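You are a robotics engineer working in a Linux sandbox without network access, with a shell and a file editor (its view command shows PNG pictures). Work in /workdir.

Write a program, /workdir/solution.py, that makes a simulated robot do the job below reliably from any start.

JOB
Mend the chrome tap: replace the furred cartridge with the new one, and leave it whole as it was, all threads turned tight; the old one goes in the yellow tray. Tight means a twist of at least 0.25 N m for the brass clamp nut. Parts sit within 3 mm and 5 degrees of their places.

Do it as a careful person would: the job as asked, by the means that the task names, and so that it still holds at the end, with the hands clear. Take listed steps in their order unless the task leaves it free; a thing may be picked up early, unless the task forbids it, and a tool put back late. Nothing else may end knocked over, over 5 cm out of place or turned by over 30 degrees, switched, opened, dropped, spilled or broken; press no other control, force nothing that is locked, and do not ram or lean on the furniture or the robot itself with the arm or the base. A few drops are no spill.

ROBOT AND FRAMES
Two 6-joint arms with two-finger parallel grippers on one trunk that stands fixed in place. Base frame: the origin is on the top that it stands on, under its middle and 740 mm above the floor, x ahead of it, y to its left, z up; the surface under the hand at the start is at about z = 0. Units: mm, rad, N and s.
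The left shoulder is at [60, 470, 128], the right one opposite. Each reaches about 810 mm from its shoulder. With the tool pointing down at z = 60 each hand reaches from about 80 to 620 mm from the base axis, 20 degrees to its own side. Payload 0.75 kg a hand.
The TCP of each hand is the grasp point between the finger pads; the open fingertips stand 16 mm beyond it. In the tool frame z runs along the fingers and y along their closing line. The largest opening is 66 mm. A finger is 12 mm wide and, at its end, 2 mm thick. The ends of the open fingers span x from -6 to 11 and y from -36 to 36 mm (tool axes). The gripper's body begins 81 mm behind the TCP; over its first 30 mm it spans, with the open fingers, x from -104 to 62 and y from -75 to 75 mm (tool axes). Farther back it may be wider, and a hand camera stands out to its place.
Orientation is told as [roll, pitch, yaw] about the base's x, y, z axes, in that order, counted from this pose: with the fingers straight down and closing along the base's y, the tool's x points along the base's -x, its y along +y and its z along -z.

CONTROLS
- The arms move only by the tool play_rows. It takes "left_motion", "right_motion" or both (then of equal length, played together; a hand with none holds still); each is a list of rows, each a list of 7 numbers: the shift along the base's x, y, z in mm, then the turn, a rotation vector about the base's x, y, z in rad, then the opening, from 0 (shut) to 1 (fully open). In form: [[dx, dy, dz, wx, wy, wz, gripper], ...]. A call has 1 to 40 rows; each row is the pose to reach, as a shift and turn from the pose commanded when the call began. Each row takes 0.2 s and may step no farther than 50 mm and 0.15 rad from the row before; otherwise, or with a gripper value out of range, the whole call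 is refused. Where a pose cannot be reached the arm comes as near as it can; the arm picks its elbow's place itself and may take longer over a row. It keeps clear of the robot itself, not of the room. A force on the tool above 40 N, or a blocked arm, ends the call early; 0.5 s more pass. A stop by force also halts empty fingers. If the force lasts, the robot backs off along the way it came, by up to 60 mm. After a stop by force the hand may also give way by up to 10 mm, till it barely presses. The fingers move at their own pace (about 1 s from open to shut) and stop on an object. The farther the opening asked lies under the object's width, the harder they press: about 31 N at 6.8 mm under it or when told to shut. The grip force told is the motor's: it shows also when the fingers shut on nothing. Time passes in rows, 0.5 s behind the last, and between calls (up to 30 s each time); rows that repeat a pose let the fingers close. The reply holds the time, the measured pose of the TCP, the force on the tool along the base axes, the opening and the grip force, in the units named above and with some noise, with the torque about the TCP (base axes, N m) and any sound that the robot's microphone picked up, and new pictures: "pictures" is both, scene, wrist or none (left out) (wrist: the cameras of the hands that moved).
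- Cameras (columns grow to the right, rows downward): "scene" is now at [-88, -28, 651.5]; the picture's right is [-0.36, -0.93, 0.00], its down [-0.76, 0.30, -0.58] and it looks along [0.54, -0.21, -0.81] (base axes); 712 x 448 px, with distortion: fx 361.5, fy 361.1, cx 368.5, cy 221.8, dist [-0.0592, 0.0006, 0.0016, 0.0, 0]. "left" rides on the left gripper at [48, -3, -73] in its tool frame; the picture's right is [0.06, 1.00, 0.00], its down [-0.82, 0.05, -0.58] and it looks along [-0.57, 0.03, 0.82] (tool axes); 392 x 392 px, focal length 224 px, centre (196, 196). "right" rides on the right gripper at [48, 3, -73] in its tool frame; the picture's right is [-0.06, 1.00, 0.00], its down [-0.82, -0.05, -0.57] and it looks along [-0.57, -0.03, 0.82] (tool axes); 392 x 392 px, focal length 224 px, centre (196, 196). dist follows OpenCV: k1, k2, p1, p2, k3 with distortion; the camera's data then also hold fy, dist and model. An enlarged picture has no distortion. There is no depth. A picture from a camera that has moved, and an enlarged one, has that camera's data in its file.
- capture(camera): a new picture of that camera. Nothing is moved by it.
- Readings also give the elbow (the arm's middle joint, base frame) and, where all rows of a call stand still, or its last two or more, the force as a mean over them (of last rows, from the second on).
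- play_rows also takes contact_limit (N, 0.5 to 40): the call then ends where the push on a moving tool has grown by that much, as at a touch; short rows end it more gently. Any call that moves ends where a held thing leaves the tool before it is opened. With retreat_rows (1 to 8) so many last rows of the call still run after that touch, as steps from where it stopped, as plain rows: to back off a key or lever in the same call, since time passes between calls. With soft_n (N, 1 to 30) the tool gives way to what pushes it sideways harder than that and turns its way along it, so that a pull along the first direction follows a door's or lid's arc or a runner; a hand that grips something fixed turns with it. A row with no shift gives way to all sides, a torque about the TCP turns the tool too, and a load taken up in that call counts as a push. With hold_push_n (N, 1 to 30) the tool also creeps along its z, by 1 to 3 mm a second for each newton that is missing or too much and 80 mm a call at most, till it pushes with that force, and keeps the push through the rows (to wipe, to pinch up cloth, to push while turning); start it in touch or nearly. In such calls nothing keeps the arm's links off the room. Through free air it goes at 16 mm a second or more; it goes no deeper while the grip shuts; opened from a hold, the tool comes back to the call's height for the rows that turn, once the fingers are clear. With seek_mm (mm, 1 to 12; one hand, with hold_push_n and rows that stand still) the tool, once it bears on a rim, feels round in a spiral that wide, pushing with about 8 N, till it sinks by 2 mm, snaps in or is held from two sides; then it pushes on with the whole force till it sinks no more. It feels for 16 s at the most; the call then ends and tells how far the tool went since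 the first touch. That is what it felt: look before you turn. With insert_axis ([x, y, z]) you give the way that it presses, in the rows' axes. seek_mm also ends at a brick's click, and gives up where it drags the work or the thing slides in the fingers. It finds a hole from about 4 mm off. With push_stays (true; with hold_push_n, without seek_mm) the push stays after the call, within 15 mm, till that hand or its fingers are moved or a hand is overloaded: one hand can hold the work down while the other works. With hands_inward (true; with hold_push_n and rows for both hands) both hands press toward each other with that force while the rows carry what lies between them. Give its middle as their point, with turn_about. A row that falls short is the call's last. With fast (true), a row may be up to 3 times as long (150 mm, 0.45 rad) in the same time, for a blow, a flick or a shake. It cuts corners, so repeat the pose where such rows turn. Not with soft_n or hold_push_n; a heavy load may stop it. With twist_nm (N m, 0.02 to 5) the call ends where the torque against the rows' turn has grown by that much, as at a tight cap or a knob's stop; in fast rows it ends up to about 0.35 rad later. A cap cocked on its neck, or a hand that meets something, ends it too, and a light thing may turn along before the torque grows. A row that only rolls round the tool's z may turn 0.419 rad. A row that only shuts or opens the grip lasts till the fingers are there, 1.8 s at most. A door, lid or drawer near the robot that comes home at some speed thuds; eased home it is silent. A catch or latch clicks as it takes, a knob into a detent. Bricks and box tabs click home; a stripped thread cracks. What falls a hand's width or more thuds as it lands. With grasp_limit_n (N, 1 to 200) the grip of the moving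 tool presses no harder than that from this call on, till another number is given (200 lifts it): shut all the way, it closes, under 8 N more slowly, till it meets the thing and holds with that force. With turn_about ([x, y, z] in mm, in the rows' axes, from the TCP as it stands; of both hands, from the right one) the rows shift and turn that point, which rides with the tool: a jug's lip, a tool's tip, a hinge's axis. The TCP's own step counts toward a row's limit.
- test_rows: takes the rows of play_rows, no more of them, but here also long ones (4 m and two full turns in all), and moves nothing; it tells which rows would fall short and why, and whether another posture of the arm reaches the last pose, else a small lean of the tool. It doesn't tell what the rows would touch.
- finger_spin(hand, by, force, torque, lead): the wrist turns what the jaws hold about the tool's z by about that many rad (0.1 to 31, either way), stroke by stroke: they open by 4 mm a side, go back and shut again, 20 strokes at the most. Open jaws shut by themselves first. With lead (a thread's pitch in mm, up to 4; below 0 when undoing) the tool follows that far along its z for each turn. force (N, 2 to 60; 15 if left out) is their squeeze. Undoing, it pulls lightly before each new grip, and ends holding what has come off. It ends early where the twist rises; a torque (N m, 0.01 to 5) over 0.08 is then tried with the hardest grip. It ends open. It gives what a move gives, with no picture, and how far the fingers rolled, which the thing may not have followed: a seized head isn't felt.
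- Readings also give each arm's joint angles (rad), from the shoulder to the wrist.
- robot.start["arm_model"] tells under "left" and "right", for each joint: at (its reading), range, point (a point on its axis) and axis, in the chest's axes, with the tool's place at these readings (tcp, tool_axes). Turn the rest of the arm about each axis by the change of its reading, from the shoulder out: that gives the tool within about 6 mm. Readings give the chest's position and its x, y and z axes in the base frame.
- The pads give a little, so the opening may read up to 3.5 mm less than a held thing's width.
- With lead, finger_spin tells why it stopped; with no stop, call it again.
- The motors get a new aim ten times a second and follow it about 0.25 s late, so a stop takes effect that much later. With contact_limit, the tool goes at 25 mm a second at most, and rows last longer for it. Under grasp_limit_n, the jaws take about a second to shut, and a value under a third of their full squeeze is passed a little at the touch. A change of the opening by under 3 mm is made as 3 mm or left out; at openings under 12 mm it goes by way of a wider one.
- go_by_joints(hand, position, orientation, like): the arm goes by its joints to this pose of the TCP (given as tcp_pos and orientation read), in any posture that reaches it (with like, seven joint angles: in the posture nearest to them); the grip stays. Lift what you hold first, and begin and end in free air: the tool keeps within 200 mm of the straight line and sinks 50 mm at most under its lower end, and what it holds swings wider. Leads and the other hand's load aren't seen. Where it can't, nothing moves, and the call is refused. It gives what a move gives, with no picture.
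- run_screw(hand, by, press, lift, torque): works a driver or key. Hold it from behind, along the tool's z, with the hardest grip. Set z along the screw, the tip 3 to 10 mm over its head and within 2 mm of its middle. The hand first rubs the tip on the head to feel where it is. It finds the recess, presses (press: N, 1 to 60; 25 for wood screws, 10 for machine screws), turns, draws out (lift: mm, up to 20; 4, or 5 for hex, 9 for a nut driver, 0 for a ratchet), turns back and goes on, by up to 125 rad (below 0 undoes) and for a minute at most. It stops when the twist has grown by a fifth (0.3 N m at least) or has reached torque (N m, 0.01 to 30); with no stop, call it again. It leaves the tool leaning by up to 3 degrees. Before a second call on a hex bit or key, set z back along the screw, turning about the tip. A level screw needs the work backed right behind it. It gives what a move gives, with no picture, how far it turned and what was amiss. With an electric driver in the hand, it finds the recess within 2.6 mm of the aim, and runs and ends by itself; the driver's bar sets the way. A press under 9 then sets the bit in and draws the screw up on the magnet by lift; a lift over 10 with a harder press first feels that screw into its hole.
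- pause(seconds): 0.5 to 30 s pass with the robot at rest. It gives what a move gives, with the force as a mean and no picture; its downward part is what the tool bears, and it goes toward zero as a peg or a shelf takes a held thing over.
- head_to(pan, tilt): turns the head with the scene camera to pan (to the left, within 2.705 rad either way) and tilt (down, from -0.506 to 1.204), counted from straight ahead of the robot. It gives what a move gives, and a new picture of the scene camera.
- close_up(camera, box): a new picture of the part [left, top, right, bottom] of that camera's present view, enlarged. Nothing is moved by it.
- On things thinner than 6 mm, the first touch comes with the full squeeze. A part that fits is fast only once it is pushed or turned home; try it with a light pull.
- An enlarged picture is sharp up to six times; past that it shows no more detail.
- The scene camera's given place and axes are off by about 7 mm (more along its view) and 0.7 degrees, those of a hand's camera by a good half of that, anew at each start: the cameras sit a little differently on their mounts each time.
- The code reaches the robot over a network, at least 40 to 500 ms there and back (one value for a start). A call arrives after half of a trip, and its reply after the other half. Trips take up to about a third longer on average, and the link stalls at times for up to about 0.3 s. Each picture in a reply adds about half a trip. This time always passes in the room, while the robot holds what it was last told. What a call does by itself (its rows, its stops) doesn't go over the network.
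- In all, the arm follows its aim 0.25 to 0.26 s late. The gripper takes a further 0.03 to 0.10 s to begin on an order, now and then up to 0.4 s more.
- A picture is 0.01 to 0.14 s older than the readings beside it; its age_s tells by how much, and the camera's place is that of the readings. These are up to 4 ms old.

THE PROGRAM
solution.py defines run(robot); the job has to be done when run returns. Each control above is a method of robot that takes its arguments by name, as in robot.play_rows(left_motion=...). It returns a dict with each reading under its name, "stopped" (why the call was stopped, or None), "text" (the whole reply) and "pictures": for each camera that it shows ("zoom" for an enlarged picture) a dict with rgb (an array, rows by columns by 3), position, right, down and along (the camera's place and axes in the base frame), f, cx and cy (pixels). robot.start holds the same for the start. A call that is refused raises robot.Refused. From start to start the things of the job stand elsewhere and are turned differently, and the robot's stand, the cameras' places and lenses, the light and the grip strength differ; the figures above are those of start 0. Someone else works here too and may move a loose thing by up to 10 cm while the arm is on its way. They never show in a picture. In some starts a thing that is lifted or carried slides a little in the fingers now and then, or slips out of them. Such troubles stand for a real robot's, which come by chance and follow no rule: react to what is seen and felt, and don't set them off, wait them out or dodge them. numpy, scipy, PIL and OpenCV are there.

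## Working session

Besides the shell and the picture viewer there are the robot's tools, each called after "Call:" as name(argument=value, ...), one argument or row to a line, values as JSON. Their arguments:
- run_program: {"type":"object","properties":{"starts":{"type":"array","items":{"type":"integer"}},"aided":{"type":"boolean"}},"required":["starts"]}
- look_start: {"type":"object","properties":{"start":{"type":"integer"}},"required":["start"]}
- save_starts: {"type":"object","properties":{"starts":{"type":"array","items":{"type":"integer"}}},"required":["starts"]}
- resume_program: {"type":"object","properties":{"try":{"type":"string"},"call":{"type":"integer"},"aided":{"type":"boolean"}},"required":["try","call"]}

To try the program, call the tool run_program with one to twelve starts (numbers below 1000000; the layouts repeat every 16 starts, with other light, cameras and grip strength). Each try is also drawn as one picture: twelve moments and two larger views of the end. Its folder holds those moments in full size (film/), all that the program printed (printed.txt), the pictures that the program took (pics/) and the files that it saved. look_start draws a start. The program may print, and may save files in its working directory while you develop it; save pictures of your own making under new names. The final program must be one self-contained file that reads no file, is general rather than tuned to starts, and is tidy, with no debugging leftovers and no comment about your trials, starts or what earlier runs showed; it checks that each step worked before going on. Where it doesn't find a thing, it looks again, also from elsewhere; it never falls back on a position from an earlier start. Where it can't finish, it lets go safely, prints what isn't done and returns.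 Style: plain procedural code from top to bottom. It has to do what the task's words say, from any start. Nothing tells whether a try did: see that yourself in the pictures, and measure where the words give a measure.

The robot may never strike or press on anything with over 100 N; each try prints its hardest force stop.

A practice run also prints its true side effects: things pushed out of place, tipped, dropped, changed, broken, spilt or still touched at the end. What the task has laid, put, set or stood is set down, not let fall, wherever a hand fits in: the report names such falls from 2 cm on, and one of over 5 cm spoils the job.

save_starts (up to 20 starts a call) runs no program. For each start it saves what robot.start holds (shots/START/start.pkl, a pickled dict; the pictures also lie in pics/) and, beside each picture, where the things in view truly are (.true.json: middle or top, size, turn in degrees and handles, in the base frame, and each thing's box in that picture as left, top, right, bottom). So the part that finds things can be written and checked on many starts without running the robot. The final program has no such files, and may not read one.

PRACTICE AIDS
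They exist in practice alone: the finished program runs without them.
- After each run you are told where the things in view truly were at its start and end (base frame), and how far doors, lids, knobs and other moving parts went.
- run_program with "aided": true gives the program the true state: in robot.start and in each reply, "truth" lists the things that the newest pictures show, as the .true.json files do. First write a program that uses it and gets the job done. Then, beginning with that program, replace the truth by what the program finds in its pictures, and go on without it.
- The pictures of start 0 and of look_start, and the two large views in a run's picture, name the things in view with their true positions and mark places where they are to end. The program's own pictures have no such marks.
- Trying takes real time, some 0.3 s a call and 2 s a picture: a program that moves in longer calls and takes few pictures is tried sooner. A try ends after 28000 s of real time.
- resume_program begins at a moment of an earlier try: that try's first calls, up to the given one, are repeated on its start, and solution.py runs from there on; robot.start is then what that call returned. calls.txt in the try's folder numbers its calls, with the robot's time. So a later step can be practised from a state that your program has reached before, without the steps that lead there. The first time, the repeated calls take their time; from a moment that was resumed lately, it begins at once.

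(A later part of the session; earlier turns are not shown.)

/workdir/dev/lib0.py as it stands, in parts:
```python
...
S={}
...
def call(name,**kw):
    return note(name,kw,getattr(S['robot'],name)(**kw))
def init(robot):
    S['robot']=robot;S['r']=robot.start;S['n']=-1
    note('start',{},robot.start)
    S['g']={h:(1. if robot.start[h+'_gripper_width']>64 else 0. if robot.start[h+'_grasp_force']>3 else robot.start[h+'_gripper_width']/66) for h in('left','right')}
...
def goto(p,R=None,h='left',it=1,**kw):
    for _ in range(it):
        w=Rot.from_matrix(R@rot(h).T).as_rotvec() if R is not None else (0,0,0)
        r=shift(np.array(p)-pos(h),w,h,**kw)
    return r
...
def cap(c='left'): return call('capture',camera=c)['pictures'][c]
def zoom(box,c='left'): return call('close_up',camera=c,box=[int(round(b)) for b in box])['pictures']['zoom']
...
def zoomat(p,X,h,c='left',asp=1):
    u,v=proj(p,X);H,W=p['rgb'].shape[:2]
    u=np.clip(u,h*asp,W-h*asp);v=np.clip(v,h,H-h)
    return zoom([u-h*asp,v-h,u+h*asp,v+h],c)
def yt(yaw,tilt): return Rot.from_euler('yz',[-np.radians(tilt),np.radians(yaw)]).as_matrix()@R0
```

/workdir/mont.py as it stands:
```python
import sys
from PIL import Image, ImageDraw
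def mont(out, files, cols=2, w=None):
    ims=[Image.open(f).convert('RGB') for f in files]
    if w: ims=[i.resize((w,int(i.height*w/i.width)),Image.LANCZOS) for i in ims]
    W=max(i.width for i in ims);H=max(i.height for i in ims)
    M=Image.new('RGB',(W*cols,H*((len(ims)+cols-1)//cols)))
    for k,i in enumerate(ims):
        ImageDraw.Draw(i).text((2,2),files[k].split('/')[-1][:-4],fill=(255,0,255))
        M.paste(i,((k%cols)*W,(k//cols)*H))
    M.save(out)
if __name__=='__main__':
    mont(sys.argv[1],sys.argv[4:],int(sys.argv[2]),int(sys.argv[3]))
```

Call:
run_program(
  starts=[2],
  aided=true,
)

```text
start 2: the program ran to its end; ended at 98 s after 132 calls; force stops 0; side effects: none; picture: runs/005_start2/film.png
truly, at the start (base frame, mm): new cartridge middle [485.0, -90.0, 49.0], turned -7.0 degrees; chrome shroud middle [390.0, 40.0, 120.0], turned -90.0 degrees; chrome tap lever middle [357.0, 40.0, 152.0], turned -90.0 degrees; yellow tray top [250.0, -175.0, 13.0], turned -90.0 degrees; yellow tray middle [250.0, -175.0, 24.0], turned -90.0 degrees; mixer tap body middle [344.0, 40.0, 62.0], turned -90.0 degrees; green work shorts middle [111.0, 795.0, 33.0], its own corners (two of the hem, then the upper outer ends) [[59.0, 803.0, 1.0], [64.0, 686.0, 1.0], [172.0, 672.0, 3.0], [199.0, 821.0, 3.0]], the middle of its top edge [127.0, 716.0, 1.0], 18% lying open; plumbing job board middle [350.0, 40.0, 14.0], turned -90.0 degrees; tap leaflet middle [620.0, 40.0, 133.0], turned -90.0 degrees
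truly, at the end (base frame, mm): new cartridge middle [485.0, -90.0, 49.0], turned -7.0 degrees; chrome shroud middle [390.0, 40.0, 120.0], turned -90.0 degrees; chrome tap lever middle [357.0, 40.0, 152.0], turned -90.0 degrees; yellow tray top [250.0, -175.0, 13.0], turned -90.0 degrees; mixer tap body middle [344.0, 40.0, 62.0], turned -90.0 degrees; plumbing job board middle [350.0, 40.0, 14.0], turned -90.0 degrees; tap leaflet middle [620.0, 40.0, 133.0], turned -90.0 degrees; yellow tray middle [250.0, -175.0, 24.0], turned -90.0 degrees
69] F [9.0, -12.6, 3.7] T [0.17, 0.16, 0.01] w 65.9 0.0  
97 [0, 1, 0] t 79.3 p [372.3, 65.0, 191.9] o [0.0, -0.255, -0.869] F [10.3, -13.5, 2.9] T [0.26, 0.19, 0.03] w 65.9 0.0  
99 [0, -1, 0] t 80.1 p [372.3, 65.1, 192.0] o [0.0, -0.257, -0.869] F [9.5, -12.0, 3.3] T [0.25, 0.16, 0.0] w 65.9 0.0  
101 [0, -1, 0] t 81.0 p [372.3, 65.2, 192.1] o [0.0, -0.257, -0.869] F [9.2, -11.7, 2.6] T [0.23, 0.19, 0.05] w 65.9 0.2  
103 [0, -1, 0] t 81.8 p [372.3, 65.2, 192.2] o [0.0, -0.257, -0.869] F [4.5, -7.2, 0.3] T [0.13, 0.13, 0.0] w 65.9 0.1  
105 [0, -1, 0] t 82.6 p [372.3, 65.2, 192.4] o [0.0, -0.257, -0.869] F [0.4, -1.1, -2.9] T [-0.04, 0.0, 0.02] w 65.9 0.2  
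107 [0, -1, 0] t 83.5 p [372.6, 65.0, 192.6] o [0.0, -0.257, -0.869] F [2.4, -2.9, -1.5] T [-0.02, 0.01, 0.04] w 65.9 0.0  
109 [0, 0, 1] t 84.3 p [372.6, 65.0, 192.8] o [0.0, -0.258, -0.869] F [0.3, 1.4, -3.5] T [-0.12, -0.05, 0.02] w 65.9 0.0  
111 [0, 0, 1] t 85.2 p [372.5, 65.2, 194.0] o [0.0, -0.258, -0.869] F [-2.7, 4.1, -5.9] T [-0.24, -0.12, -0.02] w 65.9 0.1  
113 [0, 0, 1] t 86.0 p [372.7, 64.9, 195.8] o [0.0, -0.26, -0.869] F [-2.9, 2.7, -5.4] T [-0.27, -0.11, -0.03] w 65.9 0.1  
115 [0, 0, 1] t 86.8 p [372.6, 65.0, 197.0] o [0.0, -0.26, -0.869] F [-3.5, 3.9, -5.5] T [-0.27, -0.13, -0.02] w 65.9 0.0  
117 [0, 0, 1] t 87.7 p [372.4, 65.3, 197.2] o [0.0, -0.26, -0.869] F [-1.4, 2.7, -5.2] T [-0.27, -0.17, -0.03] w 65.9 0.0  
119 [0, 0, -1] t 88.5 p [372.8, 64.4, 199.2] o [0.0, -0.264, -0.867] F [-4.1, 4.9, -5.3] T [-0.24, -0.19, -0.01] w 65.9 0.0  
121 [0, 0, -1] t 89.3 p [372.8, 64.3, 199.4] o [0.0, -0.264, -0.867] F [-2.7, 4.3, -3.3] T [-0.15, -0.01, -0.03] w 65.9 0.0  
123 [0, 0, -1] t 90.2 p [372.8, 64.2, 199.6] o [0.0, -0.264, -0.869] F [1.2, -0.8, 1.6] T [0.18, 0.19, -0.01] w 65.9 0.1  
125 [0, 0, -1] t 91.0 p [373.3, 63.5, 200.1] o [0.0, -0.269, -0.869] F [5.2, -8.0, 4.4] T [0.23, 0.22, -0.02] w 65.9 0.0  
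127 [0, 0, -1] t 91.9 p [373.0, 64.1, 198.0] o [0.0, -0.267, -0.869] F [5.2, -7.7, 4.1] T [0.18, 0.18, 0.0] w 65.9 0.1  
129 pause t 93.5 p [372.9, 64.2, 197.8] o [0.0, -0.267, -0.869] F [6.8, -7.8, 3.5] T [0.15, 0.18, 0.0] w 65.9 0.0  
130 pause t 95.0 p [372.8, 64.2, 197.7] o [0.0, -0.267, -0.869] F [5.5, -6.8, 2.4] T [0.18, 0.15, -0.02] w 65.9 0.1  
131 pause t 96.6 p [372.7, 64.3, 197.7] o [0.0, -0.265, -0.869] F [4.4, -6.6, 2.8] T [0.2, 0.18, -0.02] w 65.9 0.0  
132 pause t 98.2 p [372.7, 64.3, 197.6] o [0.0, -0.265, -0.869] F [4.8, -5.7, 2.0] T [0.12, 0.12, -0.02] w 65.9 0.1
```

```bash
cd /workdir; R=runs/005_start2; cut -c1-120 $R/printed.txt | head -42; python3 mont.py pics/a.png 5 300 $(ls $R/p0[0-6]*_left.png | sed -n 2,21p)
```

```text
5  t 11.0 p [349.6, 88.2, 199.5] o [-0.007, 0.005, -0.871] F [-8.1, 11.3, -5.3] T [-0.29, -0.13, -0.05] w 65.9 0.0  
8  t 12.8 p [372.3, 57.4, 203.8] o [0.003, -0.183, -0.876] F [3.5, -5.8, 3.8] T [0.19, 0.26, 0.0] w 65.9 0.0  
11  t 14.4 p [391.5, 39.9, 206.0] o [0.0, -0.265, -0.874] F [-8.8, 10.6, -5.7] T [0.0, -0.01, 0.03] w 65.9 0.0  
14  t 16.8 p [390.1, 39.4, 204.8] o [0.005, -0.264, -0.347] F [-9.3, 13.1, -6.2] T [-0.21, -0.23, -0.03] w 65.9 0.1  
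17  t 20.2 p [391.5, 40.2, 207.1] o [-0.008, -0.262, -1.396] F [0.4, 0.7, 2.2] T [0.18, 0.26, -0.05] w 65.9 0.0  
20  t 22.2 p [369.2, 102.9, 185.9] o [0.0, 0.023, -1.216] F [1.3, -1.0, -5.6] T [-0.28, -0.11, -0.03] w 65.9 0.2  
23  t 25.3 p [369.4, 98.8, 192.5] o [0.002, -0.009, -0.345] F [2.9, -3.6, 5.1] T [0.24, 0.12, -0.03] w 65.9 0.2  
26  t 29.6 p [372.2, 100.4, 188.2] o [-0.007, 0.002, -2.096] F [1.5, -1.4, 2.0] T [0.17, 0.23, 0.03] w 65.9 0.1  
29  t 34.6 p [319.9, 56.4, 191.4] o [0.018, 0.009, -0.002] F [10.1, -15.3, 4.1] T [0.26, 0.11, -0.03] w 65.9 0.0  
32  t 37.0 p [321.2, 61.2, 201.1] o [-0.004, 0.003, -0.522] F [9.0, -14.8, 4.5] T [0.06, 0.13, -0.02] w 65.9 0.0  
35  t 40.2 p [317.3, 59.4, 205.6] o [-0.003, -0.009, 0.525] F [-2.6, 4.1, 1.8] T [0.31, 0.12, 0.03] w 65.9 0.1  
38  t 44.6 p [330.0, 200.9, 199.5] o [-0.002, -0.18, -1.227] F [7.9, -6.4, 3.2] T [0.11, 0.24, -0.05] w 65.9 0.1  
41  t 46.9 p [328.7, 199.1, 118.9] o [0.002, -0.174, -1.222] F [-0.1, -0.2, 3.8] T [0.26, 0.19, -0.07] w 65.9 0.0  
44  t 48.9 p [390.4, 188.9, 120.6] o [-0.006, -0.171, -1.569] F [-8.2, 7.1, -2.1] T [-0.2, -0.19, 0.05] w 65.9 0.0  
47  t 51.5 p [279.7, 220.2, 80.1] o [0.009, -0.265, -0.874] F [5.7, -6.5, 0.0] T [0.23, 0.13, -0.04] w 65.9 0.0  
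50  t 53.9 p [280.5, 220.3, 200.6] o [-0.002, -0.26, -0.869] F [0.5, 0.1, -6.4] T [-0.29, -0.15, -0.04] w 65.9 0.0  
53  t 57.5 p [237.8, -31.3, 200.9] o [0.009, -0.271, -0.348] F [-0.2, -1.7, 2.1] T [0.22, -0.01, 0.1] w 65.9 0.1  
56  t 59.7 p [240.1, -27.6, 115.7] o [0.007, -0.253, -0.349] F [-0.4, -0.3, -3.6] T [0.08, 0.0, -0.01] w 65.9 0.1  
59  t 61.9 p [241.7, -30.1, 201.9] o [-0.001, -0.26, -0.347] F [-2.6, 9.7, -5.6] T [-0.28, 0.02, -0.06] w 65.9 0.1  
62  t 64.7 p [391.3, 37.0, 214.3] o [-0.005, -0.349, -0.878] F [8.4, -11.0, 1.5] T [0.13, 0.2, 0.01] w 65.9 0.1  
68  t 66.7 p [373.0, 61.1, 193.6] o [-0.001, -0.26, -0.873] F [8.6, -11.3, 2.2] T [0.07, 0.1, 0.0] w 65.9 0.0  
69 [1, 0, 0] t 67.5 p [373.1, 61.2, 193.7] o [-0.002, -0.26, -0.871] F [3.2, -4.3, -1.7] T [-0.26, -0.12, -0.03] w 65.9 
71 [1, 0, 0] t 68.3 p [373.4, 61.5, 193.9] o [-0.002, -0.262, -0.871] F [1.9, -4.2, -2.0] T [-0.09, -0.02, 0.04] w 65.9 
73 [1, 0, 0] t 69.2 p [374.9, 62.4, 194.2] o [0.0, -0.262, -0.868] F [0.0, 0.0, -2.9] T [-0.16, -0.11, 0.02] w 65.9 0.0 
75 [1, 0, 0] t 70.0 p [374.9, 62.3, 194.5] o [0.0, -0.262, -0.869] F [-1.0, 1.4, -4.1] T [-0.22, -0.2, -0.02] w 65.9 0.0
77 [1, 0, 0] t 70.8 p [375.9, 63.1, 194.2] o [0.0, -0.262, -0.869] F [-3.0, 2.8, -3.0] T [-0.13, -0.11, 0.01] w 65.9 0.0
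79 [-1, 0, 0] t 71.7 p [375.9, 63.1, 194.4] o [0.0, -0.264, -0.869] F [-2.5, 2.6, -4.6] T [-0.2, -0.15, 0.0] w 65.9 0.1 
81 [-1, 0, 0] t 72.6 p [376.0, 63.1, 194.7] o [0.0, -0.264, -0.869] F [-0.4, 0.4, -2.2] T [-0.15, -0.11, -0.02] w 65.9 0
83 [-1, 0, 0] t 73.4 p [375.8, 63.0, 195.2] o [0.0, -0.264, -0.868] F [1.8, -2.0, -1.2] T [-0.08, -0.04, -0.03] w 65.9 0
85 [-1, 0, 0] t 74.2 p [375.4, 62.8, 195.3] o [0.0, -0.264, -0.868] F [7.7, -9.8, 1.7] T [-0.05, 0.03, 0.02] w 65.9 0.0 
87 [-1, 0, 0] t 75.1 p [373.9, 62.3, 194.4] o [-0.002, -0.262, -0.869] F [9.1, -10.8, 2.3] T [0.03, 0.11, -0.01] w 65.9 
89 [0, 1, 0] t 75.9 p [373.8, 62.4, 194.4] o [-0.002, -0.262, -0.869] F [9.4, -11.2, 2.8] T [0.04, 0.13, -0.01] w 65.9 0
91 [0, 1, 0] t 76.8 p [372.7, 63.7, 192.1] o [0.0, -0.255, -0.869] F [10.2, -13.2, 4.1] T [0.21, 0.25, 0.02] w 65.9 0.0 
93 [0, 1, 0] t 77.6 p [372.5, 64.0, 191.6] o [0.0, -0.255, -0.869] F [10.1, -13.4, 4.7] T [0.19, 0.25, 0.01] w 65.9 0.1 
95 [0, 1, 0] t 78.4 p [372.6, 64.3, 192.2] o [0.0, -0.257, -0.869] F [9.0, -12.6, 3.7] T [0.17, 0.16, 0.01] w 65.9 0.0  
97 [0, 1, 0] t 79.3 p [372.3, 65.0, 191.9] o [0.0, -0.255, -0.869] F [10.3, -13.5, 2.9] T [0.26, 0.19, 0.03] w 65.9 0.0 
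99 [0, -1, 0] t 80.1 p [372.3, 65.1, 192.0] o [0.0, -0.257, -0.869] F [9.5, -12.0, 3.3] T [0.25, 0.16, 0.0] w 65.9 0.0  
101 [0, -1, 0] t 81.0 p [372.3, 65.2, 192.1] o [0.0, -0.257, -0.869] F [9.2, -11.7, 2.6] T [0.23, 0.19, 0.05] w 65.9 0.2
103 [0, -1, 0] t 81.8 p [372.3, 65.2, 192.2] o [0.0, -0.257, -0.869] F [4.5, -7.2, 0.3] T [0.13, 0.13, 0.0] w 65.9 0.1  
105 [0, -1, 0] t 82.6 p [372.3, 65.2, 192.4] o [0.0, -0.257, -0.869] F [0.4, -1.1, -2.9] T [-0.04, 0.0, 0.02] w 65.9 0.2
107 [0, -1, 0] t 83.5 p [372.6, 65.0, 192.6] o [0.0, -0.257, -0.869] F [2.4, -2.9, -1.5] T [-0.02, 0.01, 0.04] w 65.9 0.
109 [0, 0, 1] t 84.3 p [372.6, 65.0, 192.8] o [0.0, -0.258, -0.869] F [0.3, 1.4, -3.5] T [-0.12, -0.05, 0.02] w 65.9 0.0
```

View /workdir/pics/a.png

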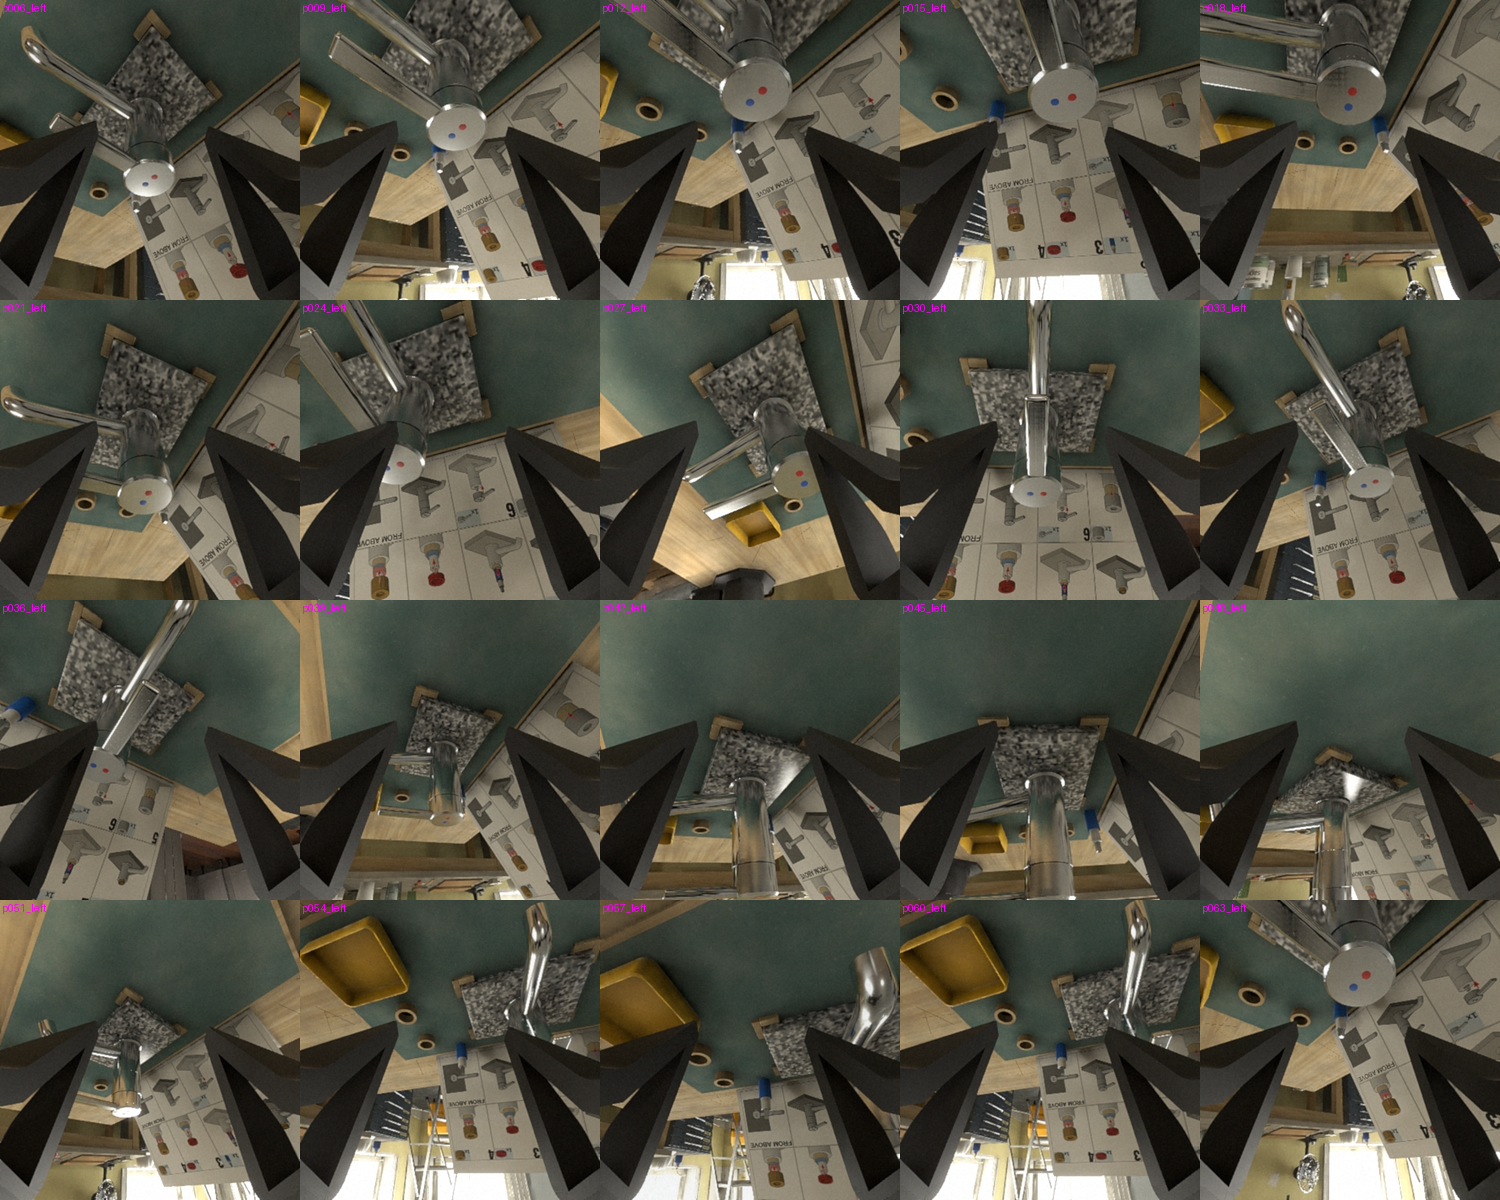

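```bash
cd /workdir; cat > dev/an.py <<'E'
import json, numpy as np, cv2
from scipy.spatial.transform import Rotation as Rot
np.set_printoptions(precision=3,suppress=True,linewidth=200)
R0=np.diag([-1.,1.,-1.])
def load(run):
    L=[json.loads(l) for l in open(f'/workdir/runs/{run}/log.jsonl')]
    for d in L:
        for c,p in d['r'].get('pics',{}).items():
            for k in p:
                if isinstance(p[k],list): p[k]=np.array(p[k])
            p['file']=f'/workdir/runs/{run}/p%03d_%s.png'%(d['n'],c)
    return L
def rgb(p):
    p['rgb']=cv2.imread(p['file'])[:,:,::-1].copy(); return p
def rot(r,h='left'): return Rot.from_euler('xyz',r[h+'_orientation']).as_matrix()@R0
IDX=[0,1,3,4,5,6]
class Arm:
    def __init__(s,st,h='left'):
        m=st['arm_model'][h];c=np.array(st['chest position'])
        s.at=np.array(m['at'])[IDX];s.pt=np.array(m['point'])[IDX]+c;s.ax=np.array(m['axis'])[IDX];s.ax/=np.linalg.norm(s.ax,axis=1)[:,None]
        s.tcp=np.array(m['tcp'])+c;s.R=Rot.from_matrix(np.array(m['tool_axes']).T).as_matrix()
    def fk(s,q):
        R=np.eye(3);t=np.zeros(3);P=[];A=[]
        for j in range(6):
            P.append(R@s.pt[j]+t);A.append(R@s.ax[j])
            Q=Rot.from_rotvec(s.ax[j]*(q[j]-s.at[j])).as_matrix()
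            t=t+R@(s.pt[j]-Q@s.pt[j]);R=R@Q
        p=R@s.tcp+t
        J=np.array([np.r_[np.cross(a,p-o),a] for a,o in zip(A,P)]).T
        return p,R@s.R,J
    def ik(s,p,R,q):
        q=np.array(q,float)
        for _ in range(30):
            a,B,J=s.fk(q);e=np.r_[p-a,Rot.from_matrix(R@B.T).as_rotvec()*200];J=J.copy();J[3:]*=200
            q+=np.linalg.solve(J.T@J+1e-2*np.eye(6),J.T@e)
            if np.abs(e).max()<1e-4:break
        return q
E
python3 - <<'E'
import sys;sys.path.insert(0,'dev')
from an import *
L=load('005_start2');st=L[0]['r'];A=Arm(st)
pc=np.array(st['left_tcp_pos']);Rc=rot(st)
for d in L[1:]:
    r=d['r']
    if 'left_motion' in d['kw']:
        row=np.array(d['kw']['left_motion'][-1]);pc=pc+row[:3];Rc=Rot.from_rotvec(row[3:6]).as_matrix()@Rc
    if 'left_tcp_pos' not in r: continue
    q=np.array(r['left_joint angles'])[IDX]
    p,R,J=A.fk(q)
    qc=A.ik(pc,Rc,q)
    tau=J.T@np.r_[np.array(r['left_contact_force'])/1000,r['left_wrist_torque']]
    if d['n']<30 or d['n']>66: print(d['n'],(p-r['left_tcp_pos']).round(1),'e',((qc-q)*1000).round(0),'tau',tau.round(2),'q',q)
E
```

```text
1 [ 0.1 -0.1  0.3] e [-0.  1.  1. -2.  0. -0.] tau [ 0.2   0.08  0.1   0.12 -0.13  0.01] q [-0.724 -0.279  1.684  0.     1.756 -0.723]
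2 [ 0.1 -0.1  0.2] e [-0.  1.  1. -2.  0. -0.] tau [ 0.27 -0.06 -0.06  0.17 -0.12  0.05] q [-0.724 -0.279  1.684  0.     1.756 -0.723]
3 [-0.2 -0.5 -0. ] e [ -4.   2. -18.  12.   5.  -2.] tau [-0.32  1.27  3.31  0.09  1.71 -0.02] q [ 1.012  0.122  1.337 -0.093  1.543  0.482]
4 [ 0.3 -0.  -0.1] e [ -3.  12. -30.  11.  15.  -2.] tau [ 0.38  1.83  4.18  0.1   2.56 -0.01] q [0.918 0.424 1.065 0.005 1.651 0.047]
5 [0.2 0.5 0.3] e [ -2.   6. -22.   4.   8.  -4.] tau [-0.14  1.23  3.7  -0.01  2.46 -0.05] q [0.918 0.436 1.052 0.007 1.658 0.047]
7 [-0.  -0.5 -0.4] e [ -1.  -2. -13.   7.  -6.  -6.] tau [-0.31  1.57  3.93 -0.08  2.96 -0.  ] q [ 0.925  0.442  1.04  -0.012  1.499  0.054]
8 [-0.5 -0.6  0.1] e [-3. -9. -6. 10.  1. -3.] tau [ 0.36 -1.15 -2.11  0.22 -1.15  0.01] q [ 0.929  0.443  1.038 -0.012  1.478  0.052]
10 [-0.4 -0.3 -0.5] e [-10.  -5. -13.  10.  -0.  -8.] tau [ 0.53  1.75  4.29  0.26  3.31 -0.  ] q [ 0.929  0.48   0.988 -0.012  1.417  0.052]
11 [ 0.4 -0.  -0.3] e [-6. -7. -7. 10.  1. -4.] tau [0.24 2.02 4.19 0.11 2.95 0.03] q [ 0.918  0.485  0.976 -0.012  1.415  0.044]
13 [ 0.1  0.3 -0.6] e [ -5.  -2. -17.  14.   5.  -5.] tau [-0.68  0.4   1.97 -0.04  1.75  0.  ] q [ 0.974  0.518  0.927 -0.166  1.482  0.623]
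14 [ 0.2 -0.1  0.4] e [-8. -7. -8. 19.  0. -8.] tau [-0.29  1.81  4.23  0.12  3.09  0.  ] q [ 0.974  0.529  0.904 -0.157  1.496  0.621]
16 [ 0.4  0.3 -0.5] e [ -1.  10. -31.   6.  16.  -6.] tau [ 0.77  1.75  4.2  -0.08  3.05  0.01] q [ 0.86   0.522  0.911  0.147  1.499 -0.525]
17 [ 0.1  0.3 -0.8] e [ 4. -0. -8. -1. -3. -3.] tau [-0.35 -0.91 -0.4  -0.    0.26  0.01] q [ 0.862  0.524  0.908  0.14   1.491 -0.531]
19 [0.4 0.3 0.2] e [  3. -17. -13.  -3.  19.   7.] tau [ 0.02 -0.69 -4.37  0.07 -3.74 -0.02] q [ 0.874  0.464  1.073  0.002  1.609 -0.36 ]
20 [0.3 0.1 0.2] e [  2. -23. -18.   5.   8.   2.] tau [-0.14  2.5   1.07  0.04 -0.63 -0.03] q [ 0.874  0.452  1.072 -0.009  1.639 -0.344]
22 [ 0.1 -0.1 -0.2] e [ -3. -11.   5.  11. -11.   0.] tau [-0.03  1.34  3.75  0.07  2.52 -0.04] q [ 0.89   0.443  1.031 -0.035  1.66   0.534]
23 [ 0.2 -0.2 -0.4] e [ -8. -10.  10.  17. -10.  -8.] tau [ 0.07 -1.91 -2.11 -0.05 -0.67 -0.03] q [ 0.878  0.445  1.063 -0.005  1.628  0.531]
25 [ 0.4  0.4 -0.1] e [  1.   6. -21.  -5.  10.  -3.] tau [0.06 1.35 3.76 0.09 2.44 0.04] q [ 0.869  0.457  1.058  0.01   1.651 -1.223]
26 [ 0.4 -0.1  0.2] e [ 5. -5. -8. -7.  2.  4.] tau [-0.15 -0.57 -0.69  0.02 -0.13  0.03] q [ 0.869  0.457  1.056  0.     1.635 -1.229]
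28 [ 0.1 -0.3  0.1] e [ -5. -11.   4.  14. -13.  -1.] tau [ 0.18  0.78  2.14  0.1   1.74 -0.01] q [ 1.014  0.492  0.958 -0.019  1.726  1.007]
29 [-0.4 -0.4 -0.3] e [-11. -39.  19.  15. -22.  -5.] tau [-0.18 -0.57 -4.11 -0.13 -3.37 -0.03] q [1.011 0.489 0.995 0.    1.677 1.007]
67 [ 0.6 -0.  -0.4] e [ -2. -33.  19.   9.  -7.  -2.] tau [-0.48 -0.49 -4.   -0.25 -3.21 -0.01] q [ 0.923  0.374  1.173 -0.016  1.321  0.045]
68 [ 0.1 -0.1  0.4] e [ -5. -25.   5.   9.  -2.  -4.] tau [ 0.02 -0.08 -3.39  0.03 -2.74  0.01] q [ 0.922  0.368  1.201 -0.012  1.312  0.049]
69 [-0.  -0.2  0.3] e [ -7. -23.   1.   9.  -1.  -8.] tau [ 0.07  0.95 -0.71  0.07 -1.23 -0.01] q [ 0.922  0.368  1.201 -0.012  1.312  0.051]
71 [-0.3 -0.5  0.1] e [ -9. -20.  -3.  10.   0. -10.] tau [ 0.5   1.24 -0.25  0.24 -0.85  0.05] q [ 0.922  0.368  1.201 -0.012  1.312  0.052]
73 [-0.2 -0.2 -0.2] e [ -6. -18.  -6.  10.   2. -11.] tau [-0.02  1.3   0.83  0.02 -0.04  0.02] q [ 0.918  0.368  1.201 -0.012  1.312  0.051]
75 [-0.2 -0.1 -0.5] e [ -8. -16. -10.  11.   3. -13.] tau [-0.01  1.7   1.48 -0.03  0.25 -0.02] q [ 0.918  0.368  1.201 -0.012  1.312  0.051]
77 [-0.4 -0.2 -0.2] e [ -8. -13. -14.  11.   4. -13.] tau [0.33 1.11 1.66 0.13 0.77 0.01] q [ 0.916  0.368  1.201 -0.012  1.312  0.049]
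79 [-0.1 -0.5  0.3] e [ -6. -16.  -8.  11.   3. -11.] tau [0.2  1.88 2.06 0.09 0.68 0.  ] q [ 0.916  0.368  1.199 -0.012  1.312  0.049]
81 [-0.3 -0.5  0.5] e [ -4. -17.  -4.  10.   2.  -9.] tau [ 0.06  0.91  0.7   0.02  0.04 -0.02] q [ 0.916  0.367  1.199 -0.012  1.312  0.049]
83 [-0.1 -0.4 -0. ] e [ -3. -19.  -1.  10.   0.  -7.] tau [-0.07  0.71 -0.18 -0.02 -0.54 -0.02] q [ 0.916  0.367  1.199 -0.012  1.312  0.049]
85 [ 0.3 -0.2 -0.1] e [ -1. -22.   3.   9.  -1.  -6.] tau [-0.06 -0.06 -3.    0.02 -2.51  0.03] q [ 0.916  0.367  1.199 -0.012  1.312  0.049]
87 [-0.3 -0.3 -0.6] e [ -3. -24.   3.   9.  -2.  -7.] tau [-0.32 -0.16 -3.44 -0.07 -2.75  0.01] q [ 0.92   0.367  1.203 -0.012  1.312  0.052]
89 [-0.2 -0.4 -0.6] e [ -4. -27.   7.   9.  -4.  -8.] tau [-0.31 -0.37 -3.69 -0.06 -2.85  0.01] q [ 0.92   0.367  1.203 -0.012  1.312  0.052]
91 [-0.2 -0.2 -0.7] e [ -6. -28.   2.  10.  -4. -10.] tau [-0.04 -0.72 -4.38  0.04 -3.11  0.03] q [ 0.92   0.365  1.213 -0.012  1.311  0.052]
93 [-0.2 -0.3 -0.2] e [ -7. -29.   3.  10.  -4. -11.] tau [ 0.07 -1.04 -4.63  0.09 -3.18  0.03] q [ 0.92   0.363  1.216 -0.012  1.309  0.052]
95 [-0.4 -0.5 -0.3] e [ -8. -30.   6.  11.  -3. -11.] tau [ 0.27 -0.67 -4.09  0.11 -2.95  0.01] q [ 0.92   0.361  1.218 -0.012  1.307  0.051]
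97 [ 0.2  0.1 -0.9] e [ -8. -32.   7.  11.  -5. -13.] tau [ 0.02 -0.09 -4.03 -0.01 -3.11  0.02] q [ 0.918  0.36   1.222 -0.012  1.307  0.051]
99 [ 0.1  0.1 -0. ] e [ -6. -27.   2.  11.  -3. -11.] tau [-0.1  -0.41 -3.86 -0.08 -2.83 -0.01] q [ 0.918  0.358  1.222 -0.012  1.307  0.051]
101 [ 0.1  0.  -0.1] e [ -5. -24.  -3.  10.  -2. -10.] tau [-0.12 -0.08 -3.53 -0.03 -2.71  0.05] q [ 0.918  0.358  1.222 -0.012  1.307  0.051]
103 [ 0.1  0.  -0.2] e [ -4. -21.  -7.  10.  -0.  -9.] tau [ 0.43  0.57 -1.58  0.18 -1.47  0.  ] q [ 0.918  0.358  1.222 -0.012  1.307  0.051]
105 [ 0.1  0.  -0.4] e [ -2. -18. -12.   9.   1.  -7.] tau [ 0.16  1.52  0.77  0.1  -0.1   0.03] q [ 0.918  0.358  1.222 -0.012  1.307  0.051]
107 [-0.2  0.2 -0.6] e [ -1. -15. -16.   9.   3.  -6.] tau [-0.11  1.   -0.22 -0.   -0.66  0.04] q [ 0.918  0.358  1.222 -0.012  1.307  0.051]
109 [-0.3  0.3  0.2] e [ -1. -13. -20.   9.   6.  -6.] tau [-0.58  1.6   1.28 -0.17  0.23  0.03] q [ 0.918  0.356  1.222 -0.012  1.307  0.051]
111 [ 0.1 -0.2  0.3] e [ -1. -13. -19.   9.   8.  -6.] tau [-0.17  2.43  2.76 -0.    0.98 -0.  ] q [ 0.918  0.356  1.218 -0.012  1.309  0.051]
113 [-0.1  0.1  0. ] e [ -1. -13. -18.   9.   6.  -6.] tau [ 0.36  2.22  2.37  0.22  0.75 -0.01] q [ 0.918  0.356  1.213 -0.012  1.314  0.051]
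115 [ 0.1 -0.1 -0.2] e [ -1. -13. -19.   9.   7.  -6.] tau [ 0.22  2.16  2.64  0.15  1.   -0.  ] q [ 0.918  0.356  1.21  -0.012  1.316  0.051]
117 [ 0.1 -0.1 -0.5] e [ -1. -13. -22.   9.   9.  -6.] tau [-0.25  2.13  2.08 -0.06  0.53 -0.02] q [ 0.918  0.356  1.21  -0.012  1.318  0.051]
119 [ 0.1  0.2 -0.2] e [ -1. -13. -12.   9.   2.  -6.] tau [ 0.14  1.95  2.77  0.06  1.2  -0.01] q [ 0.918  0.356  1.203 -0.012  1.321  0.051]
121 [ 0.1  0.3 -0.4] e [ -1. -13.  -8.   9.  -1.  -6.] tau [-0.22  1.2   1.99  0.    1.02 -0.01] q [ 0.918  0.356  1.203 -0.012  1.321  0.051]
123 [0.4 0.1 0.1] e [ -1. -13.  -2.   9.  -4.  -6.] tau [-0.23 -0.46 -0.56 -0.05 -0.09 -0.  ] q [ 0.918  0.356  1.201 -0.012  1.321  0.051]
125 [ 0.2  0.3 -0.9] e [ -1. -13.  -1.   9.  -3.  -6.] tau [ 0.42 -1.26 -3.03  0.17 -1.75 -0.01] q [ 0.918  0.356  1.203 -0.012  1.316  0.051]
127 [ 0.4 -0.2 -0.3] e [ -1. -13.  -2.   9.  -2.  -6.] tau [ 0.3  -1.2  -2.96  0.13 -1.75  0.01] q [ 0.918  0.356  1.208 -0.012  1.312  0.051]
129 [ 0.6  0.3 -0.8] e [ -1. -13.  -4.  11.  -2.  -6.] tau [-0.31 -0.85 -2.98 -0.09 -1.94  0.01] q [ 0.918  0.356  1.21  -0.014  1.312  0.051]
130 [-0.2 -0.2  0.3] e [ -3. -11.  -4.  11.  -2.  -6.] tau [-0.09 -0.38 -2.28 -0.05 -1.58 -0.02] q [ 0.92   0.354  1.21  -0.014  1.312  0.051]
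131 [-0.1 -0.3  0.3] e [ -3. -11.  -4.  11.  -2.  -6.] tau [ 0.3  -0.61 -2.23  0.11 -1.41 -0.02] q [ 0.92   0.354  1.21  -0.014  1.312  0.051]
132 [-0.1 -0.3  0.1] e [ -3. -11.  -5.  11.  -1.  -6.] tau [-0.15 -0.34 -1.96 -0.05 -1.37 -0.02] q [ 0.92   0.354  1.211 -0.014  1.311  0.051]
```

```bash
cd /workdir
cat > dev/e3.py <<'E'
def truth(name):
    for t in S['truth']:
        if t['name']==name and 'centre' in t: return t
def run(robot):
    init(robot)
    tr=robot.start['truth'];S['truth']=tr['things'] if isinstance(tr,dict) else tr
    c=np.array(truth('chrome shroud')['centre'])
    goto([200,300,280],yt(-45,0),h='left')
    goto([200,-330,280],yt(45,0),h='right')
    d=c-[-88,-28,651]
    p=call('head_to',pan=-0.05,tilt=0.95)['pictures']['scene']
    zoomat(p,[c[0],c[1],30],42,'scene',1.59)
    zoomat(p,truth('new cartridge')['centre'],38,'scene',1.59)
    goto([c[0]-20,c[1]+60,195],yt(-70,0),it=2);cap();zoom([65,0,327,262])
    goto([c[0]-50,c[1]+40,200],yt(-30,0),it=2);cap();zoom([65,0,327,262])
E
cat dev/lib0.py dev/e3.py > solution.py
```

```text
(no output)
```

Call:
run_program(
  starts=[2,5,9],
  aided=true,
)

```text
start 2: the program ran to its end; ended at 14 s after 13 calls; force stops 0; side effects: none; picture: runs/006_start2/film.png
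truly, at the start (base frame, mm): new cartridge middle [485.0, -90.0, 49.0], turned -7.0 degrees; chrome shroud middle [390.0, 40.0, 120.0], turned -90.0 degrees; chrome tap lever middle [357.0, 40.0, 152.0], turned -90.0 degrees; yellow tray top [250.0, -175.0, 13.0], turned -90.0 degrees; yellow tray middle [250.0, -175.0, 24.0], turned -90.0 degrees; mixer tap body middle [344.0, 40.0, 62.0], turned -90.0 degrees; green work shorts middle [111.0, 795.0, 33.0], its own corners (two of the hem, then the upper outer ends) [[59.0, 803.0, 1.0], [64.0, 686.0, 1.0], [172.0, 672.0, 3.0], [199.0, 821.0, 3.0]], the middle of its top edge [127.0, 716.0, 1.0], 18% lying open; plumbing job board middle [350.0, 40.0, 14.0], turned -90.0 degrees; tap leaflet middle [620.0, 40.0, 133.0], turned -90.0 degrees
truly, at the end (base frame, mm): new cartridge middle [485.0, -90.0, 49.0], turned -7.0 degrees; chrome shroud middle [390.0, 40.0, 120.0], turned -90.0 degrees; chrome tap lever middle [357.0, 40.0, 152.0], turned -90.0 degrees; yellow tray top [250.0, -175.0, 13.0], turned -90.0 degrees; mixer tap body middle [344.0, 40.0, 62.0], turned -90.0 degrees; plumbing job board middle [350.0, 40.0, 14.0], turned -90.0 degrees; tap leaflet middle [620.0, 40.0, 133.0], turned -90.0 degrees; yellow tray middle [250.0, -175.0, 24.0], turned -90.0 degrees

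start 5: the program ran to its end; ended at 13 s after 13 calls; force stops 0; side effects: none; picture: runs/006_start5/film.png
truly, at the start (base frame, mm): new cartridge middle [370.0, -169.0, 49.0], turned -136.0 degrees; chrome shroud middle [290.0, -10.0, 120.0], turned -90.0 degrees; chrome tap lever middle [257.0, -10.0, 152.0], turned -90.0 degrees; yellow tray top [150.0, -225.0, 13.0], turned -90.0 degrees; mixer tap body middle [244.0, -10.0, 62.0], turned -90.0 degrees; yellow tray middle [150.0, -225.0, 24.0], turned -90.0 degrees; plumbing job board middle [250.0, -10.0, 14.0], turned -90.0 degrees; tap leaflet middle [520.0, -10.0, 133.0], turned -90.0 degrees
truly, at the end (base frame, mm): new cartridge middle [370.0, -169.0, 49.0], turned -136.0 degrees; chrome shroud middle [290.0, -10.0, 120.0], turned -90.0 degrees; chrome tap lever middle [257.0, -10.0, 152.0], turned -90.0 degrees; yellow tray top [150.0, -225.0, 13.0], turned -90.0 degrees; mixer tap body middle [244.0, -10.0, 62.0], turned -90.0 degrees; plumbing job board middle [250.0, -10.0, 14.0], turned -90.0 degrees; yellow tray middle [150.0, -225.0, 24.0], turned -90.0 degrees; tap leaflet middle [520.0, -10.0, 133.0], turned -90.0 degrees

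start 9: the program ran to its end; ended at 13 s after 13 calls; force stops 0; side effects: none; picture: runs/006_start9/film.png
truly, at the start (base frame, mm): new cartridge middle [377.0, -180.0, 49.0], turned -136.0 degrees; chrome shroud middle [390.0, 40.0, 120.0], turned -90.0 degrees; chrome tap lever middle [357.0, 40.0, 152.0], turned -90.0 degrees; yellow tray top [250.0, -175.0, 13.0], turned -90.0 degrees; mixer tap body middle [344.0, 40.0, 62.0], turned -90.0 degrees; yellow tray middle [250.0, -175.0, 24.0], turned -90.0 degrees; plumbing job board middle [350.0, 40.0, 14.0], turned -90.0 degrees; tap leaflet middle [620.0, 40.0, 133.0], turned -90.0 degrees
truly, at the end (base frame, mm): new cartridge middle [377.0, -180.0, 49.0], turned -136.0 degrees; chrome shroud middle [390.0, 40.0, 120.0], turned -90.0 degrees; chrome tap lever middle [357.0, 40.0, 152.0], turned -90.0 degrees; yellow tray top [250.0, -175.0, 13.0], turned -90.0 degrees; mixer tap body middle [344.0, 40.0, 62.0], turned -90.0 degrees; plumbing job board middle [350.0, 40.0, 14.0], turned -90.0 degrees; tap leaflet middle [620.0, 40.0, 133.0], turned -90.0 degrees; yellow tray middle [250.0, -175.0, 24.0], turned -90.0 degrees
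```

```bash
cd /workdir; ls runs/006_start2 | tr '\n' ' '; python3 mont.py pics/a.png 2 712 runs/006_start2/p004_zoom.png runs/006_start5/p004_zoom.png runs/006_start9/p004_zoom.png runs/006_start9/p003_scene.png
```

```text
calls.txt film film.png log.jsonl p000_left.png p000_right.png p000_scene.png p003_scene.png p004_zoom.png p005_zoom.png p008_left.png p009_zoom.png p012_left.png p013_zoom.png pics printed.txt solution.py 
```

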